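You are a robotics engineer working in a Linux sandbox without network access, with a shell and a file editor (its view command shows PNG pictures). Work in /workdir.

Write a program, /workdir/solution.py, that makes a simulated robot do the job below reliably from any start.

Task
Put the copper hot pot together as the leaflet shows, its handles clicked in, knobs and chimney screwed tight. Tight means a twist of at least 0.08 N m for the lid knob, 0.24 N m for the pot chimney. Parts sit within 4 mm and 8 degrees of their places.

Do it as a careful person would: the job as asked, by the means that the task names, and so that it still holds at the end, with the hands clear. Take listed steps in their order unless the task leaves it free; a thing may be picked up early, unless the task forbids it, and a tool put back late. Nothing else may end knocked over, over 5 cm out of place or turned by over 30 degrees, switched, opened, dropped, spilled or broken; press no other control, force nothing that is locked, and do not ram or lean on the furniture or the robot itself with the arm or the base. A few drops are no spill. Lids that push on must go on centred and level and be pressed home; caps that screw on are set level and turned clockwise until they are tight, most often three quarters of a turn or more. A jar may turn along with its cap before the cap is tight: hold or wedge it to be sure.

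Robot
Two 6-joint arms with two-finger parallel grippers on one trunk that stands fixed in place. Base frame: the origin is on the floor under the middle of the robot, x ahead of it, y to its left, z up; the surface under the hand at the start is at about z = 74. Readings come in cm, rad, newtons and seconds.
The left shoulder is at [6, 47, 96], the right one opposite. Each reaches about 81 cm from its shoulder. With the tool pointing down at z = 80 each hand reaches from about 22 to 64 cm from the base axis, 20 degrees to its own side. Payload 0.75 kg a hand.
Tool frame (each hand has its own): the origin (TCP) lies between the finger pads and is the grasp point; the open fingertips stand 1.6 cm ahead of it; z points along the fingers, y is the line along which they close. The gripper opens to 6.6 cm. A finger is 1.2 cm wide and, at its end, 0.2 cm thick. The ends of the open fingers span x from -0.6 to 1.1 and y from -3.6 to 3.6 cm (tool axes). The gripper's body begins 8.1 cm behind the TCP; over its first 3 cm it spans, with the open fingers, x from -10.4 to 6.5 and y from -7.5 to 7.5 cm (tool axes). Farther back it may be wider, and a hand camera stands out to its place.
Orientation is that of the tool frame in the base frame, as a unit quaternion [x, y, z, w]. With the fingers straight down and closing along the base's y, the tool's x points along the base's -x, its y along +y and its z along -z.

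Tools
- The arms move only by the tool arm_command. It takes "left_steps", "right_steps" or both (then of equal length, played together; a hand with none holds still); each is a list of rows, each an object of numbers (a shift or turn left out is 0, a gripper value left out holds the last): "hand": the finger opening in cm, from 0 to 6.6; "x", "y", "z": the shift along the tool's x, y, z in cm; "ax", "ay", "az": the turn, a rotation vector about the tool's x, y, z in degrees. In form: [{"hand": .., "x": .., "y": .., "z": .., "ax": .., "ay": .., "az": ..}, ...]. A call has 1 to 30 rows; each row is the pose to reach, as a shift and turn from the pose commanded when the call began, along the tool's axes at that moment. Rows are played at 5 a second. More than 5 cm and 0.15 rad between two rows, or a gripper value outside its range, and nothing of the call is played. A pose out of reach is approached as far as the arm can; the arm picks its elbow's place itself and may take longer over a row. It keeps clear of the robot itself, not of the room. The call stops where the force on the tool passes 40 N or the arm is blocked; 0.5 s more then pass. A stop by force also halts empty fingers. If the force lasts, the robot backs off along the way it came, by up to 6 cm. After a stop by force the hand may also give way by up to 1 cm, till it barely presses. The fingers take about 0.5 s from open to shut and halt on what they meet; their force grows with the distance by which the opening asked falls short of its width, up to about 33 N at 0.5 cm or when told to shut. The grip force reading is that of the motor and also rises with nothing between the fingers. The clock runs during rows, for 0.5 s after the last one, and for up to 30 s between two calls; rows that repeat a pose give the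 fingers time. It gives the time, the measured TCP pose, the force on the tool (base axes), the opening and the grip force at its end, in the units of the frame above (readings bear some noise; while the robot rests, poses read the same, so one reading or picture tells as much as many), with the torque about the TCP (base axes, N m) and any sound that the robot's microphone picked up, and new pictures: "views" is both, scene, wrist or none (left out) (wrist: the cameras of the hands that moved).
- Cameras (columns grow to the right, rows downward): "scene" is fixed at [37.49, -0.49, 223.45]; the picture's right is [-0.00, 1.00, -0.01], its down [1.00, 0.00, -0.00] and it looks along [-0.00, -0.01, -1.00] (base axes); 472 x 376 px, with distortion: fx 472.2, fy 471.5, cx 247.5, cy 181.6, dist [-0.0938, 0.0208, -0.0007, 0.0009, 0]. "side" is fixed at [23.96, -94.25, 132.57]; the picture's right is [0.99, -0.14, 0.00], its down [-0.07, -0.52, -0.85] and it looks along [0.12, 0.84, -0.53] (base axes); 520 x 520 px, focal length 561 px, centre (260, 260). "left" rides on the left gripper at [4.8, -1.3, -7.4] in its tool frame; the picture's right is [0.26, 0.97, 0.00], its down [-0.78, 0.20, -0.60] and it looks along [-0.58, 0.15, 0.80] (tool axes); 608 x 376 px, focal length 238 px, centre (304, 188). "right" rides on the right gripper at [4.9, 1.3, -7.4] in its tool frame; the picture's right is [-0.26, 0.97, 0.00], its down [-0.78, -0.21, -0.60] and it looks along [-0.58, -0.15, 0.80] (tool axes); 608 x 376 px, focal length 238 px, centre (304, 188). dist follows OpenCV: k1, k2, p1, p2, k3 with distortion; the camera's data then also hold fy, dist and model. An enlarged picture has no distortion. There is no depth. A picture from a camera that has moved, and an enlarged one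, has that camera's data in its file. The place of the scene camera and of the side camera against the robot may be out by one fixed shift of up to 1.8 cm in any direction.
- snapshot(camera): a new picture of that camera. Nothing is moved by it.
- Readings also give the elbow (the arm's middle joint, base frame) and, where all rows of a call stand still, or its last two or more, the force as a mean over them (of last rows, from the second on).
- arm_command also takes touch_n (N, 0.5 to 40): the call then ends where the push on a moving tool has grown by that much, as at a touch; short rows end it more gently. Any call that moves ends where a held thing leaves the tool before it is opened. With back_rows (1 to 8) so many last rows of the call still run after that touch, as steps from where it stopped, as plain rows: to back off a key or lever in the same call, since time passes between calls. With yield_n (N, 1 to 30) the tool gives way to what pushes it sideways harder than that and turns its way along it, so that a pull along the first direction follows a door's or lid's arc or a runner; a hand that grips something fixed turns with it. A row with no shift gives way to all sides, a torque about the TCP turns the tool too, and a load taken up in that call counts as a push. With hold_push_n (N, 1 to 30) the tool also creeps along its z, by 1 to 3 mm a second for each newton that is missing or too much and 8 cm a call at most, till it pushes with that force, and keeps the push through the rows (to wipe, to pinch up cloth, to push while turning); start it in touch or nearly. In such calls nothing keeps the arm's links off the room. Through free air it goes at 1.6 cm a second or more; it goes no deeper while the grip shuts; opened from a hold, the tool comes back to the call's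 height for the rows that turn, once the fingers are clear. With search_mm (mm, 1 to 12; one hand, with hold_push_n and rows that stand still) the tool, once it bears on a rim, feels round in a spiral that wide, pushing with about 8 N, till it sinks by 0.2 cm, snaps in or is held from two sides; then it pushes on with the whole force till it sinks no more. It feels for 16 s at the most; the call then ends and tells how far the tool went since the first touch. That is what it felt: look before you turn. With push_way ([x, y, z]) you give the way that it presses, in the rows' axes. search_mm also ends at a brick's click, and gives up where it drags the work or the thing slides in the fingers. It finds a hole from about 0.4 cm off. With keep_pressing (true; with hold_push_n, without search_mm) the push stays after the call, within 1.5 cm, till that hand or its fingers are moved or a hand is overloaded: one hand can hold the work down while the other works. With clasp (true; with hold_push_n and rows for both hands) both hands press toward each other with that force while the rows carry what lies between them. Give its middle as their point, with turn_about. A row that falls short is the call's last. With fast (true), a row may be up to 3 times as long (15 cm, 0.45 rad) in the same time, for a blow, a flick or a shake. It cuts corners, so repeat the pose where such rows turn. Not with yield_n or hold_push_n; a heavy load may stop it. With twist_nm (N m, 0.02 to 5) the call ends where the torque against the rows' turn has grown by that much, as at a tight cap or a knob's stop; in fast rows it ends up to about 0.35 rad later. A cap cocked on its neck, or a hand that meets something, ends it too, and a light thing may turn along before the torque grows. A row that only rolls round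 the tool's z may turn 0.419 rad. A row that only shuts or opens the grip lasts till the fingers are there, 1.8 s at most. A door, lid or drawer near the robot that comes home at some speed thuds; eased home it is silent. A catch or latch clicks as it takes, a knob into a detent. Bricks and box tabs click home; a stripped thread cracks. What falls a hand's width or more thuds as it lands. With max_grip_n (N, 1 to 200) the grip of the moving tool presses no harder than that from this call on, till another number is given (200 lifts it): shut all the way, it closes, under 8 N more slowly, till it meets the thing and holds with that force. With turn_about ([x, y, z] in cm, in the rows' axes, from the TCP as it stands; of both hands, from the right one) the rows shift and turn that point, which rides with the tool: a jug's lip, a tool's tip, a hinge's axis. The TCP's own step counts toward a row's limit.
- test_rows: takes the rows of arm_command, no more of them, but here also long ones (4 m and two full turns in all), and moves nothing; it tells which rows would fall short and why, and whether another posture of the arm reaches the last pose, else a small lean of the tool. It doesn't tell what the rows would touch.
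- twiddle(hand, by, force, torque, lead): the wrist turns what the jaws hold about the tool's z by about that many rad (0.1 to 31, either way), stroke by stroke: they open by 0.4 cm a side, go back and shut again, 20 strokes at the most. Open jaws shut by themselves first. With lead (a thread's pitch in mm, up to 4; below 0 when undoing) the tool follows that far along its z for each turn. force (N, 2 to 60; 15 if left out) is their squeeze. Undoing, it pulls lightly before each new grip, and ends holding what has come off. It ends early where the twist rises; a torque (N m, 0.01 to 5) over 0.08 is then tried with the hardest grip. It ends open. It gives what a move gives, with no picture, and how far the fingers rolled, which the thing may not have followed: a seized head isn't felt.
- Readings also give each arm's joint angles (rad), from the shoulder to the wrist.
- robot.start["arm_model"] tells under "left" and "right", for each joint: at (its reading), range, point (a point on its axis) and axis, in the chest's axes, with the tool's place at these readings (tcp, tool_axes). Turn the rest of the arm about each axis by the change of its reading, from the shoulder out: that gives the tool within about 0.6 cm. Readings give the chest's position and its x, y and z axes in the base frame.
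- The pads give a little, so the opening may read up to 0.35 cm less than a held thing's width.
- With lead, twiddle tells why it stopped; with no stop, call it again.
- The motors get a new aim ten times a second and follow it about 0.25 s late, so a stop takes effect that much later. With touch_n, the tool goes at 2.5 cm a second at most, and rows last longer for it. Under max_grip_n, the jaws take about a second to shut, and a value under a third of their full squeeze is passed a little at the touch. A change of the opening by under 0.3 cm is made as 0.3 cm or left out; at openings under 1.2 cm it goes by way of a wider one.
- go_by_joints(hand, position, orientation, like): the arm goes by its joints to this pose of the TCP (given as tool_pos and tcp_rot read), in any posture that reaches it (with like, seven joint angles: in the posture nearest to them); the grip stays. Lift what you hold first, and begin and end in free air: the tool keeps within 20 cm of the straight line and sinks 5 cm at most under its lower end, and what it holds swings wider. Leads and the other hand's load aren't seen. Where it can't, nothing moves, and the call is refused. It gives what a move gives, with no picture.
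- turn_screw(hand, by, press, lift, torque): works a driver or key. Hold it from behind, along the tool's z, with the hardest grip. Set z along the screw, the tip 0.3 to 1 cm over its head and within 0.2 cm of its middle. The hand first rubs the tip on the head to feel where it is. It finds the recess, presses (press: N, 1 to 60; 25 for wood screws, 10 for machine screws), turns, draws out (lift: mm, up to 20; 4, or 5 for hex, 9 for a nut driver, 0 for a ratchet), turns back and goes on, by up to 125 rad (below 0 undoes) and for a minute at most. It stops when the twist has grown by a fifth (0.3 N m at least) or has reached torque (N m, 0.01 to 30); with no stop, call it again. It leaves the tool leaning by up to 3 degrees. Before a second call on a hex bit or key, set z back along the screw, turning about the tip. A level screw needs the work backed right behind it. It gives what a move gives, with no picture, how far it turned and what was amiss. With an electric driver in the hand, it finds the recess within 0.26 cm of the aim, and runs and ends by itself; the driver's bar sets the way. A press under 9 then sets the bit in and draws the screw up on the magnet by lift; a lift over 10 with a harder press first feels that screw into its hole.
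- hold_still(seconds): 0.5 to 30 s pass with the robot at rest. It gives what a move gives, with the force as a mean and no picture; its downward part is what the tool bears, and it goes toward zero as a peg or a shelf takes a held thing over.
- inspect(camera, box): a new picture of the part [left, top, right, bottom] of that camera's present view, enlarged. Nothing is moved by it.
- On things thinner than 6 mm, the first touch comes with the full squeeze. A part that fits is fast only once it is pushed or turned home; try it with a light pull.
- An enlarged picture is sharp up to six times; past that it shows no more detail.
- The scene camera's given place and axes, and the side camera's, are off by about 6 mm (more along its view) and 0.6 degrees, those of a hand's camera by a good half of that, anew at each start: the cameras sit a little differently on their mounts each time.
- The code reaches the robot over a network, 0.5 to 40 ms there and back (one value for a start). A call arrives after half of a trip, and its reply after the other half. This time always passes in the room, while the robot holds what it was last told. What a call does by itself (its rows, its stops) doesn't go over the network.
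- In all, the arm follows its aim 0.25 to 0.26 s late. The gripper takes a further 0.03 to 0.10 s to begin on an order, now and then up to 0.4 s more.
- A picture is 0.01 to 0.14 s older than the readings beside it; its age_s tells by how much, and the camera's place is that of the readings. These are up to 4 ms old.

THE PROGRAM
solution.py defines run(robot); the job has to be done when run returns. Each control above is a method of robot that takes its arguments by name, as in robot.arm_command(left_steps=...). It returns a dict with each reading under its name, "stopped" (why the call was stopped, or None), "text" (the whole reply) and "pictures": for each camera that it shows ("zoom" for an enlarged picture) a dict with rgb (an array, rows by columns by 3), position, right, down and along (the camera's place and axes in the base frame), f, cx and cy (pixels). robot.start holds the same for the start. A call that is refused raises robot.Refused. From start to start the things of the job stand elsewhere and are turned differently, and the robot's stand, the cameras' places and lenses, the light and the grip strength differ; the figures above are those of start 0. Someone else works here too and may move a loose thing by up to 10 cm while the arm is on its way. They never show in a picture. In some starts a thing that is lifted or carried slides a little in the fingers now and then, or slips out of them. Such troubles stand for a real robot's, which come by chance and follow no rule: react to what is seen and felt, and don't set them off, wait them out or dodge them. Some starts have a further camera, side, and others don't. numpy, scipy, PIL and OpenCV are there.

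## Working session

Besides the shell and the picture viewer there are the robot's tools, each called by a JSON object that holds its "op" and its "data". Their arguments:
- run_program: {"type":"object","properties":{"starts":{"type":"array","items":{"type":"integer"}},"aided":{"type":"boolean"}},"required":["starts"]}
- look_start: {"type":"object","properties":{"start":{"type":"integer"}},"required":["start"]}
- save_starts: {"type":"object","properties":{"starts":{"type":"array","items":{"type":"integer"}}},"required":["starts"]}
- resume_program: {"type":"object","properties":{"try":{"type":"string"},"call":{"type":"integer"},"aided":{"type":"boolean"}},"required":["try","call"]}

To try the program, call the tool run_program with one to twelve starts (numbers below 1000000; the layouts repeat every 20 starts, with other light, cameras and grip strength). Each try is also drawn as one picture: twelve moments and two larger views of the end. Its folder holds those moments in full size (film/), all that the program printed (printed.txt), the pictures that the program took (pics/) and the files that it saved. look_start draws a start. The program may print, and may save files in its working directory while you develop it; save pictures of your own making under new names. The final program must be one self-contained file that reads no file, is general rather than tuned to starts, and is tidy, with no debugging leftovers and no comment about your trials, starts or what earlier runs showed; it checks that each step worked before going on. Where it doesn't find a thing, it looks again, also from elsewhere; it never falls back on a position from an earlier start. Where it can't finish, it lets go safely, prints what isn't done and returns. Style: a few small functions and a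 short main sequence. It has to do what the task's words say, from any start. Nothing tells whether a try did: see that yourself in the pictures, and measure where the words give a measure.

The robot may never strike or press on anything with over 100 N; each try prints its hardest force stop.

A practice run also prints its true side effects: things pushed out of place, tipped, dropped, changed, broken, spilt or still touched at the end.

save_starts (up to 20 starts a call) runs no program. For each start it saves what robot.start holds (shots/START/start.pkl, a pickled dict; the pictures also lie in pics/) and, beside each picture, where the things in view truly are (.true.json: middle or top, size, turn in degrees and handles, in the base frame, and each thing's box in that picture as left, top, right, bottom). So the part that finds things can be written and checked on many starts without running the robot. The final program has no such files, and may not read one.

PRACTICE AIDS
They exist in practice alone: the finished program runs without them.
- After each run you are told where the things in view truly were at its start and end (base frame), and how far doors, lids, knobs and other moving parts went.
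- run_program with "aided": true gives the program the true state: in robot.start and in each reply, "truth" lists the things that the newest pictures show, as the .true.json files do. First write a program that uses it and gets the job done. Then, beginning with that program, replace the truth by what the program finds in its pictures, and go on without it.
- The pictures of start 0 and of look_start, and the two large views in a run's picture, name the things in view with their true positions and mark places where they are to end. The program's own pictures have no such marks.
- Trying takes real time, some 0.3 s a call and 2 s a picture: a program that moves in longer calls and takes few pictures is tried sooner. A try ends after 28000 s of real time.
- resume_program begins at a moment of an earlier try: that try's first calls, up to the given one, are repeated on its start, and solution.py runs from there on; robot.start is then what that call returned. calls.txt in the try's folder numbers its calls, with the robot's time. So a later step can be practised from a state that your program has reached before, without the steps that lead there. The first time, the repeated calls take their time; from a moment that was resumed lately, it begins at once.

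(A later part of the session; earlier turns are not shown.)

View /workdir/pics/m.png

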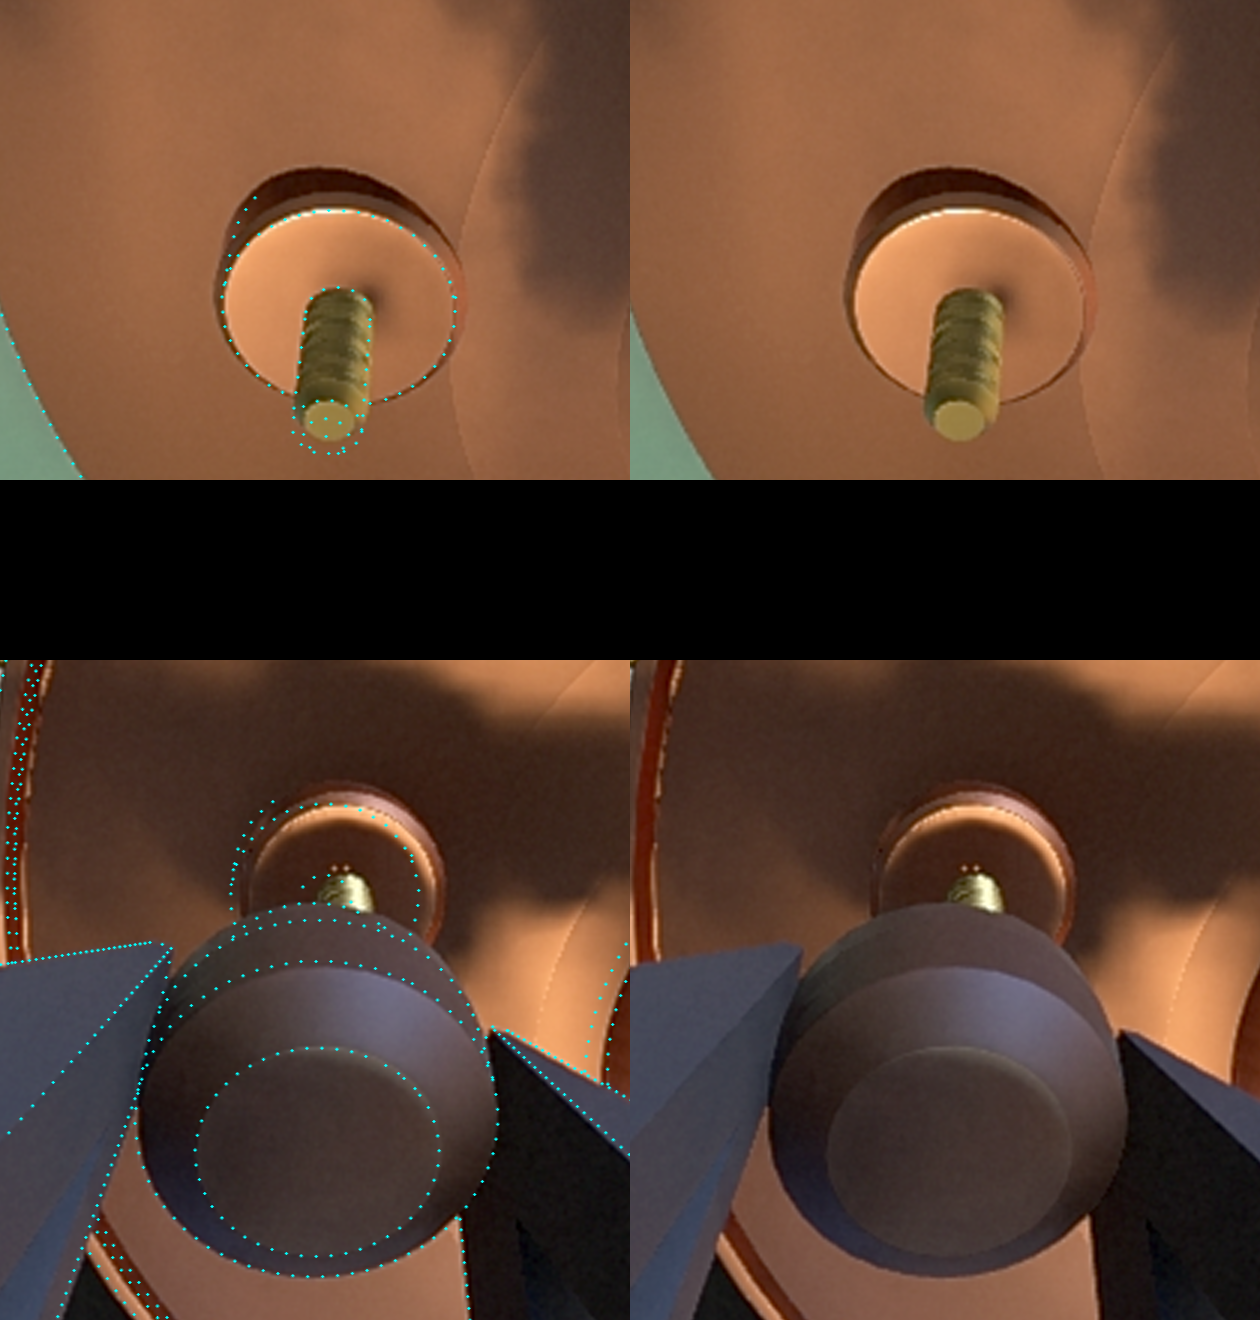

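```bash
cd /workdir; ls; ls dev; wc -l dev/[a-z]_*.py
```

```text
dev
mont.py
pics
runs
shots
solution.py
start0
__pycache__
a_geom.py
b.sh
b_shapes.py
brief.py
build.py
c_vision.py
cal_a.pkl
cal_b.pkl
d_arm.py
e_world.py
f_survey.py
fake.py
fitp.py
g_plan.py
h_moves.py
hooks.py
i_steps.py
lagdata.pkl
log.py
mounts.pkl
old
p_probe3.py
p_zoom.py
plot.py
see.py
sub.py
t1.py
t2.py
t3.py
t4.py
t5.py
t6.py
t7.py
tlog.py
util.py
z_main.py
z_p1.py
z_p2.py
z_res.py
  155 dev/a_geom.py
   52 dev/b_shapes.py
  150 dev/c_vision.py
  197 dev/d_arm.py
  195 dev/e_world.py
  142 dev/f_survey.py
   99 dev/g_plan.py
  205 dev/h_moves.py
  271 dev/i_steps.py
   27 dev/p_probe3.py
   12 dev/p_zoom.py
   10 dev/z_main.py
   66 dev/z_p1.py
   41 dev/z_p2.py
    7 dev/z_res.py
 1629 total
```

```bash
cd /workdir/dev; cat g_plan.py; cat i_steps.py; cat z_main.py
```

```text
# ---------------------------------------------------------------- choosing grips and ways

Part = namedtuple("Part", "point width headings depth rest aside", defaults=(0., (0, 0)))
ROUND = range(0, 360, 15)
# Where a part is gripped, its width there, the headings to take it from, how deep it goes into its seat, how far
# above that it may come to rest before it is pressed or screwed home, and how it keeps off the pot's tube on the way.
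PARTS = {"pot": Part((0, 0, 14.1), 6.06, range(15, 360, 30), 1.), "pan": Part((0, -7.17, 2.05), 1.6, range(45, 136, 15), 1.),
         "grate": Part((0, 0, 7.2), .96, ROUND, 6.12), "charcoal": Part((0, 0, 6.7), 3.55, range(30, 360, 60), 7.76),
         "divider": Part((0, 0, 4.1), .26, [180], 4.5, aside=(.3, 0)), "handle": Part((0, 0, 5.15), .78, [0, 180], 1.36, .6),
         "lid": Part((0, -6.46, 2.4), .56, ROUND, .9, aside=(0, -.4)), "knob": Part((0, 0, 1.85), 2.76, ROUND, 1.3, .3),
         "chimney": Part((0, 0, 5.7), 5.06, ROUND, 1.47, .55), "pipe": Part((0, 0, 3.8), 5.06, ROUND, 1.02),
         "cap": Part((0, 0, 2.7), 1.76, ROUND, .75)}
PAD, BACK = at(z=.9), at(z=-4)
PITCHES = (-15, 0, 8, 16, 24, 31, 38)
PLATFORM = lattice([10, 14, 18], span(60, 1.5), [83])


def grips(kind, pitches=PITCHES):
    """The tool's poses in a part's frame."""
    part = PARTS[kind]
    return np.array([hand_pose(np.add(part.point, (0, 0, abs(pitch) / 150)), heading, pitch) @ inv(PAD)
                     for pitch in pitches for heading in part.headings])


def opening(kind):
    return min(6.6, PARTS[kind].width + 1.8)


def obstacles(world, without=()):
    return np.vstack([PLATFORM] + [apply(t.pose, t.shape.cloud) for t in world.things if t not in without])


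def crowding(tool, gap, cloud):
    """A cost for points that come near the fingers, the gripper's body or its camera."""
    x, y, z = apply(inv(tool), cloud[norm(cloud - tool[:3, 3], axis=1) < 19]).T
    up, y = np.clip(1.6 - z, 0, 6.4) / 6.4, abs(y)
    fingers = np.max([-.6 - 1.9 * up - x, x - 1.1 - 1.75 * up, y - gap / 2 - .3 - 2.8 * up, gap / 2 - y, z - 1.6], 0)
    body = np.max([-10.4 - x, x - 6.5, y - 7.5, z + 8.1], 0)
    room = np.min([fingers, body - .4, np.sqrt((x - 4.8) ** 2 + y ** 2 + (z + 8.4) ** 2) - 2.8], initial=9)
    return 6 * max(.8 - room, 0) ** 2 + 30 * max(-room, 0)


def awkwardness(arm, poses):
    """The strain of an array of poses, each different one worked out once."""
    flat_poses = poses.reshape(-1, 4, 4)
    _, first, back = np.unique(np.round(flat_poses * 30).reshape(-1, 16), axis=0, return_index=True, return_inverse=True)
    return arm.strain(flat_poses[first])[back].reshape(poses.shape[:-2])


def choose(world, arm, thing, goals, holds, extra=0.):
    """The cheapest way for an arm to take a thing and bring it to one of the goals: its cost, grip and goal."""
    kind, cloud = thing.kind, obstacles(world, world.family(thing))
    before = at(0, -15, 2) if kind == "pan" else at(z=PARTS[kind].depth + 1.5)
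    picks, places = thing.pose @ holds, goals[:, None] @ holds
    cost = (np.maximum(awkwardness(arm, picks), awkwardness(arm, at(z=3) @ picks)) + 2 * (1 + holds[:, 2, 2]) / .15
            + np.maximum(awkwardness(arm, places), awkwardness(arm, (goals @ before)[:, None] @ holds))
            + .3 * norm((picks - places)[..., :2, 0], axis=-1) + np.reshape(extra, (-1, 1)))
    best = np.inf, None, None
    for k in np.argsort(cost, axis=None)[:250]:
        g, h = np.unravel_index(k, cost.shape)
        if cost[g, h] >= best[0]:
            break
        total = cost[g, h] + crowding(picks[h], opening(kind), cloud) + crowding(places[g, h], opening(kind) - .8, cloud)
        if total < best[0]:
            best = total, holds[h], goals[g]
    return best


def hand_points(gap):
    """Points on the fingertips and on the underside of the gripper and its camera."""
    return np.vstack([lattice([-.6, 1.1], [-gap / 2, gap / 2], [1.6]), lattice([-2, 2.4], [-gap / 2 - 2, gap / 2 + 2], [-3]),
                      lattice(np.linspace(-10.4, 6.5, 7), np.linspace(-7.5, 7.5, 7), [-8.1]), lattice([3, 7], [-2, 2], [-6])])


def skyline(cloud):
    """A function that gives the greatest height within about 2 cm of places."""
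    cell = lambda places: tuple(np.clip(np.round(places[..., :2] + (0, 100)), 0, 199).astype(int).T)
    top = np.full((200, 200), TRAY)
    np.maximum.at(top, cell(cloud), cloud[:, 2])
    top = cv2.dilate(top, cv2.getStructuringElement(cv2.MORPH_ELLIPSE, (5, 5)))
    return lambda places: top[cell(places)].T


def way_over(world, arm, goal, margin=2.5):
    """Joint angles that take the tool, with what it holds, over everything between it and a pose."""
    load = world.family(arm)[1:]
    points = np.vstack([hand_points(arm.gap)] + [apply(inv(arm.pose) @ t.pose, t.shape.cloud) for t in load])
    end, miss = arm.postures(goal[None])
    if miss[0] > 1:
        raise Mishap(f"a place is out of the {arm.side} arm's reach")
    path = np.vstack([arm.q, arm.line(arm.q, end[0], 30, bool(load))])
    poses = arm.true_chain(path)[0]
    swept = points @ poses[:, :3, :3].transpose(0, 2, 1) + poses[:, None, :3, 3]
    level = poses[:, 2, 3] + np.maximum((skyline(obstacles(world, load))(swept) + margin - swept[..., 2]).max(1), 0)
    level = np.minimum(np.maximum.accumulate(level), np.maximum.accumulate(level[::-1])[::-1])
    poses[:, 2, 3] = (level - .6 * norm(poses[:, None, :2, 3] - poses[:, :2, 3], axis=2)).max(1)
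    return arm.solve(poses, path, rounds=6, damping=.3)[0]


# ---------------------------------------------------------------- putting parts in

# Where a part is tried next when it has met a rim.
PECKS = .1 * np.array([(0, 0), (0, 0), (0, .7), (0, -.7), (.8, 0), (-.8, 0), (0, 1.4), (0, -1.4), (1.2, 1.2), (-1.2, -1.2),
                       (1.2, -1.2), (-1.2, 1.2)])
DOOR_TO_LEFT = 186
# The least torque (N m) of a tight thread, and the grip (N) with which it is run down.
THREADS = {"knob": (.08, 8.), "chimney": (.24, 9.)}


def cut_corner(world, arm, divider):
    """Looks at a divider's face: above 0 if its cut corner is on the side where it is thought to be."""
    tries = [divider.pose @ hand_pose((0, -4 * side, 11), 90 * side) for side in (1, -1)]
    travel(world, arm, min(tries, key=lambda T: arm.strain(T[None])[0]))
    view = look(world, arm, divider)
    side = np.sign(apply(inv(divider.pose), view.camera[:3, 3])[1])
    spots = lattice([.9, 1.2, 1.5, 1.8], [.4 * side], [.2, .4, .6])
    uv = view.project(apply(divider.pose, np.r_[spots, spots * (-1, 1, 1)])).astype(np.float32)
    free, held = cv2.remap(tints(view).sum(0), uv[None], None, cv2.INTER_LINEAR).reshape(2, -1).mean(1)
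    mark('cut', score=free - held)
    return free - held


def offset(thing, base, seat):
    return inv(base.pose @ seat) @ thing.pose


def standoff(thing, base, seat):
    """How far the highest point of a part's underside is above its seat."""
    points = thing.shape.points
    return apply(offset(thing, base, seat), points[points[:, 2] < .01])[:, 2].max()


def line_up(world, arm, thing, goal, point=(0, 0, 0)):
    """Brings a point of a held part to where goal(), a pose for the part, has it."""
    for tries in (3, 3, 2):
        if norm(gap_between(thing.pose, goal()) * LEVER) > 3:
            raise Mishap(f"the {thing.kind} is far off its way")
        arm.reach(tool_for(thing, goal()), apply(thing.local, point), .05, 4., tries)
        look(world, arm, about=None if thing.kind == "lid" else apply(thing.pose, point))
        if norm((apply(goal(), point) - apply(thing.pose, point))[:2]) < .07:
            break


def lower_in(world, arm, thing, base, seat):
    """Brings a held part over its seat and lowers it; where it meets a rim, it is lifted and tried again."""
    part, over = PARTS[thing.kind], lambda shift, z: base.pose @ seat @ at(*shift, z)

    def sinks(shift, z):
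        arm.move(tool_for(thing, over(shift, z)), speed=3.)
        return standoff(thing, base, seat) < max(z, part.rest) + .35

    travel(world, arm, tool_for(thing, over(part.aside, part.depth + (3.5 if any(part.aside) else 2))))
    look(world, arm, world.pot, thing)
    arm.reach(tool_for(thing, over(part.aside, part.depth + .9)), thing.local[:3, 3], .15, 6., 2)
    look(world, arm, thing, about=focus(thing))
    for shift in PECKS:
        line_up(world, arm, thing, lambda: over(shift, part.depth + .35))
        down = all(sinks(shift, z) for z in [*np.arange(part.depth - .7, part.rest + .3, -1.6), part.rest - .25])
        look(world, arm, about=focus(thing))
        mark('peck', down=down, height=standoff(thing, base, seat), off=offset(thing, base, seat)[:3, 3])
        if down:
            return
        arm.move(at(z=part.depth + .5 - offset(thing, base, seat)[2, 3]) @ arm.pose, speed=4.)
        world.blur(thing, (.03, .01, .03, .2, 1, .3), arm.pose @ PAD)
        look(world, arm, thing, about=focus(thing))
    raise Mishap(f"the {thing.kind} does not go in")


def slide_in(world, arm, pan, pot, seat):
    """Slides the ash pan in. It barely fits between its rails, so it enters rolled, with one edge between them;
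    that edge is laid against its rail, and then the other one comes down. Its nose is down so that its handle
    clears the tray's rim."""
    corner, door = at(2.2, 8), lambda: apply(pot.pose, (0, -7, 1.5))

    def before(back, rise, side=0., roll=0.):
        dip = pose(turn=(-min(3.5, .6 * back + .5), 0, 0)) @ pose(turn=(0, roll, 0))
        return pot.pose @ seat @ at(side, -back, rise) @ corner @ dip @ inv(corner)

    def advances(back, *way):
        arm.move(tool_for(pan, before(back, *way)), speed=2.5)
        world.blur(pan, (.03, .01, .03, .1, .5, .7), arm.pose @ PAD)
        world.blur(pot, flat(.05, .4))
        if back > 5:
            look(world, arm, pot, pan, about=door())
        mark('slid', off=offset(pan, pot, seat)[:3, 3], corner=apply(offset(pan, pot, seat), (2.2, 8, 0)), turn=turn_of(offset(pan, pot, seat)))
        return -offset(pan, pot, seat)[1, 3] < max(back, 0) + .4

    if norm(offset(pan, pot, seat)[:3, 3] * (8, 1, 4)) > 11:
        travel(world, arm, tool_for(pan, before(17, 2.5)))
        look(world, arm, pot, pan)
        arm.reach(tool_for(pan, before(12.6, 1, -.3, 9)), within=.15, speed=5., tries=2)
        look(world, arm, pot, pan, about=door())
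    for side, roll in ((-.3, 9), (-.3, 9), (-.4, 10), (-.2, 8), (-.3, 11), (-.3, 7.5)):
        arm.move(tool_for(pan, before(10.4, .3, side, roll)), speed=3.)
        line_up(world, arm, pan, lambda: before(10.2, .1, side, roll), corner[:3, 3])
        steps = [(8.8, 0, side, roll), (7.8, -.05, side, roll), (7.8, -.1, .3, roll), (7.6, -.15, .3, -1), (5.5, 0), (3, 0), (1, 0), (-.35, 0)]
        if all(advances(*step) for step in steps):
            return
    raise Mishap("the pan does not go in")


def press_home(world, arm, handle, pot, seat):
    """Presses a handle down, harder and harder, till it clicks."""
    for force in (6, 12, 18, 24, 30):
        if not arm.clicked:
            arm.move(tool_for(handle, pot.pose @ seat), speed=2., rest=3, push=(0, 0, -force))
            mark('press', force=force, off=offset(handle, pot, seat)[:3, 3], clicked=arm.clicked)
    if not arm.clicked:
        raise Mishap("the handle does not click in")


def tightens(arm, least):
    """Turns on by a few small steps with the full grip; true if that takes well over the least torque."""
    arm.grip(0, rest=5)
    felt = []
    while len(felt) < 8 and max(felt, default=0) < 1.7 * least and (len(felt) < 2 or felt[-1] > .05):
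        felt.append(arm.roll(arm.aim[5] * arm.clockwise + .035))
    mark('tight', felt=np.array(felt))
    return max(felt) > least + .04


def screw(world, arm, thing):
    """Runs a part down its thread with a grip so light that it slips at the end, and then tightens it."""
    part, (least, force) = PARTS[thing.kind], THREADS[thing.kind]
    for _ in range(9):
        arm.grip(part.width + 1, rest=3)
        arm.roll(-2.8)
        look(world, arm, thing, about=focus(thing))
        drift = apply(thing.pose, part.point) - apply(arm.pose, PAD[:3, 3])
        if norm(drift * (1, 1, .5)) > .15:
            arm.reach(pose(drift) @ arm.pose, speed=3., tries=2)
        if tightens(arm, least):
            return
        if not holds(arm, thing):
            raise Mishap(f"the fingers miss the {thing.kind}")
        arm.grip(0, force=force)
        for to in (-.9, .9, 2.8):
            if arm.roll(to) > .01 * force:
                break
    raise Mishap(f"the {thing.kind} does not get tight")


def free_seats(world, kind):
    """The seats for a kind of part that are still empty, each as (what it is on, where)."""
    pot = world.pot
    seats = {"pan": [(pot, at(0, -4.4, .6))], "grate": [(pot, at(z=8.38))], "charcoal": [(pot, at(z=8.81))],
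             "divider": [(pot, at(yaw=yaw) @ at(6.55, 0, 5.95)) for yaw in (45, 135, 225, 315)],
             "handle": [(pot, at(x, 0, 9.72, 90)) for x in (11.43, -11.43)],
             "lid": [(pot, at(z=11.48, yaw=yaw)) for yaw in (0, 180)],
             "knob": [(lid, at(0, -6.46, 1.77)) for lid in world.all("lid")], "chimney": [(pot, at(z=13.03))],
             "pipe": [(world.all("chimney")[0], at(z=6.33))], "cap": [(world.all("pipe")[0], at(z=4.23))]}[kind]
    taken = [apply(thing.pose, PARTS[kind].point) for thing in world.all(kind) if thing.placed]
    return [(base, seat) for base, seat in seats if all(norm(apply(base.pose @ seat, PARTS[kind].point) - p) > 3 for p in taken)]


def best_seat(world, arm, thing):
    """The cost, grip and seat that suit an arm best."""
    kind, plans = thing.kind, []
    turns = {"pan": [0], "divider": [0], "lid": [0], "handle": [0, 180]}.get(kind, ROUND)
    holds = inv(thing.local)[None] if thing.carrier is arm else grips(kind, [0] if kind in ("knob", "chimney") else PITCHES)
    for base, seat in free_seats(world, kind):
        cost, hold, goal = choose(world, arm, thing, np.array([base.pose @ seat @ at(yaw=turn) for turn in turns]), holds)
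        plans.append((cost, hold, base, inv(base.pose) @ goal))
    mark('plan', kind=kind, cost=np.array([plan[0] for plan in plans]))
    return min(plans, key=lambda plan: plan[0])


def fetch(world, thing):
    """Turns the pot, or the part, till an arm can bring the part in, and picks it up."""
    kind, pot = thing.kind, world.pot
    arm = min(world.arms, key=lambda arm: norm(thing.pose[:2, 3] - arm.shoulder[:2]))
    if kind == "pan":
        move_pot(world, DOOR_TO_LEFT)
    if kind == "divider" and cut_corner(world, arm, thing) < 0:
        world.flip(thing)
    cost, hold, base, seat = best_seat(world, arm, thing)
    if kind == "pan" and cost > 20:
        _, hold, goal = choose(world, arm, thing, at(*thing.pose[:3, 3], yaw_of(pot.pose))[None], grips(kind))
        take(world, arm, thing, hold)
        lift(world, arm, thing)
        put_down(world, arm, thing, goal)
        cost, hold, base, seat = best_seat(world, arm, thing)
    elif cost > 3 and kind not in ("pan", "pipe", "cap"):
        out = apply(base.pose @ seat, PARTS[kind].point)[:2] - pot.pose[:2, 3]
        home = arm.shoulder[:2] - pot.pose[:2, 3]
        turn = wrap(np.degrees(np.arctan2(home[1], home[0]) - np.arctan2(out[1], out[0])))
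        move_pot(world, yaw_of(pot.pose) + turn * (norm(out) > 2) - 45 * np.sign(turn) * (kind == "divider"))
        cost, hold, base, seat = best_seat(world, arm, thing)
    park(world, world.other(arm))
    inside = thing.carrier is pot
    take(world, arm, thing, hold)
    if not (inside and kind == "pan"):
        lift(world, arm, thing)


def install(world, thing):
    if thing.carrier not in world.arms:
        fetch(world, thing)
    arm, kind = thing.carrier, thing.kind
    _, _, base, seat = best_seat(world, arm, thing)
    (slide_in if kind == "pan" else lower_in)(world, arm, thing, base, seat)
    if kind == "handle":
        press_home(world, arm, thing, base, seat)
    if kind in ("knob", "chimney"):
        world.hand_over(thing, base, base.pose @ seat @ at(z=PARTS[kind].rest / 2), (.05, .05, .2, .5, .5, 1))
        screw(world, arm, thing)
    let_go(world, arm, thing, base, base.pose @ seat)
    look(world, arm, thing, about=focus(thing))
    off = offset(thing, base, seat)
    mark('placed', kind=kind, off=off[:3, 3], turn=turn_of(off))
    thing.placed = True


# ---------------------------------------------------------------- trouble

def back_off(world, arm):
    """Brings a hand away from whatever it was at; it keeps only a part that it still holds."""
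    thing = held_by(world, arm)
    if thing is world.pot:
        let_go(world, arm, thing, None, upright(thing.pose, TABLE))
    elif thing and holds(arm, thing):
        return
    elif thing:
        world.hand_over(thing, None, upright(thing.pose, TRAY), flat(1, 5))
    if arm.gap < 6.4:
        arm.grip(min(6.6, arm.gap + 1.2), rest=3)
        arm.move(arm.pose @ BACK, speed=6.)
        arm.grip(6.6)


def recover(world, thing):
    """Clears the view and finds the pot and a part afresh."""
    for arm in world.arms:
        back_off(world, arm)
        park(world, arm)
    find_again(world, world.pot)
    if thing and thing.carrier not in (*world.arms, *world.family(world.pot)):
        find_again(world, thing)


def persist(world, step, thing=None, tries=3):
    """Does a step, and begins it anew after a mishap."""
    for attempt in range(tries):
        try:
            if attempt:
                recover(world, thing)
            return step(world, thing) if thing else step(world)
        except Mishap as mishap:
            print(f"trouble: {mishap}")
            mark('MISHAP', what=str(mishap))
    raise Mishap("it was tried several times")


ORDER = ["pan", "grate", "charcoal"] + ["divider"] * 4 + ["handle"] * 2 + ["lid"] * 2 + ["knob"] * 2 + ["chimney", "pipe", "cap"]


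def prepare(robot):
    world = World(robot)
    for arm in world.arms:
        side = np.sign(arm.shoulder[1])
        arm.swing_to(arm.postures(hand_pose((11, 27 * side, 105), -90 * side)[None])[0][0])
    survey(world)
    for thing in world.things:
        world.blur(thing, flat(.08, .7))
    for arm in world.arms:
        calibrate(world, arm)
    persist(world, find_door)
    return world


def run(robot):
    world = resumed(robot) or prepare(robot)
    for k, kind in enumerate(ORDER):
        if k >= sum(t.placed for t in world.things):
            checkpoint(world, k)
            persist(world, install, min((t for t in world.all(kind) if not t.placed), key=lambda t: t.pose[0, 3]))
    for arm in world.arms:
        park(world, arm)
```

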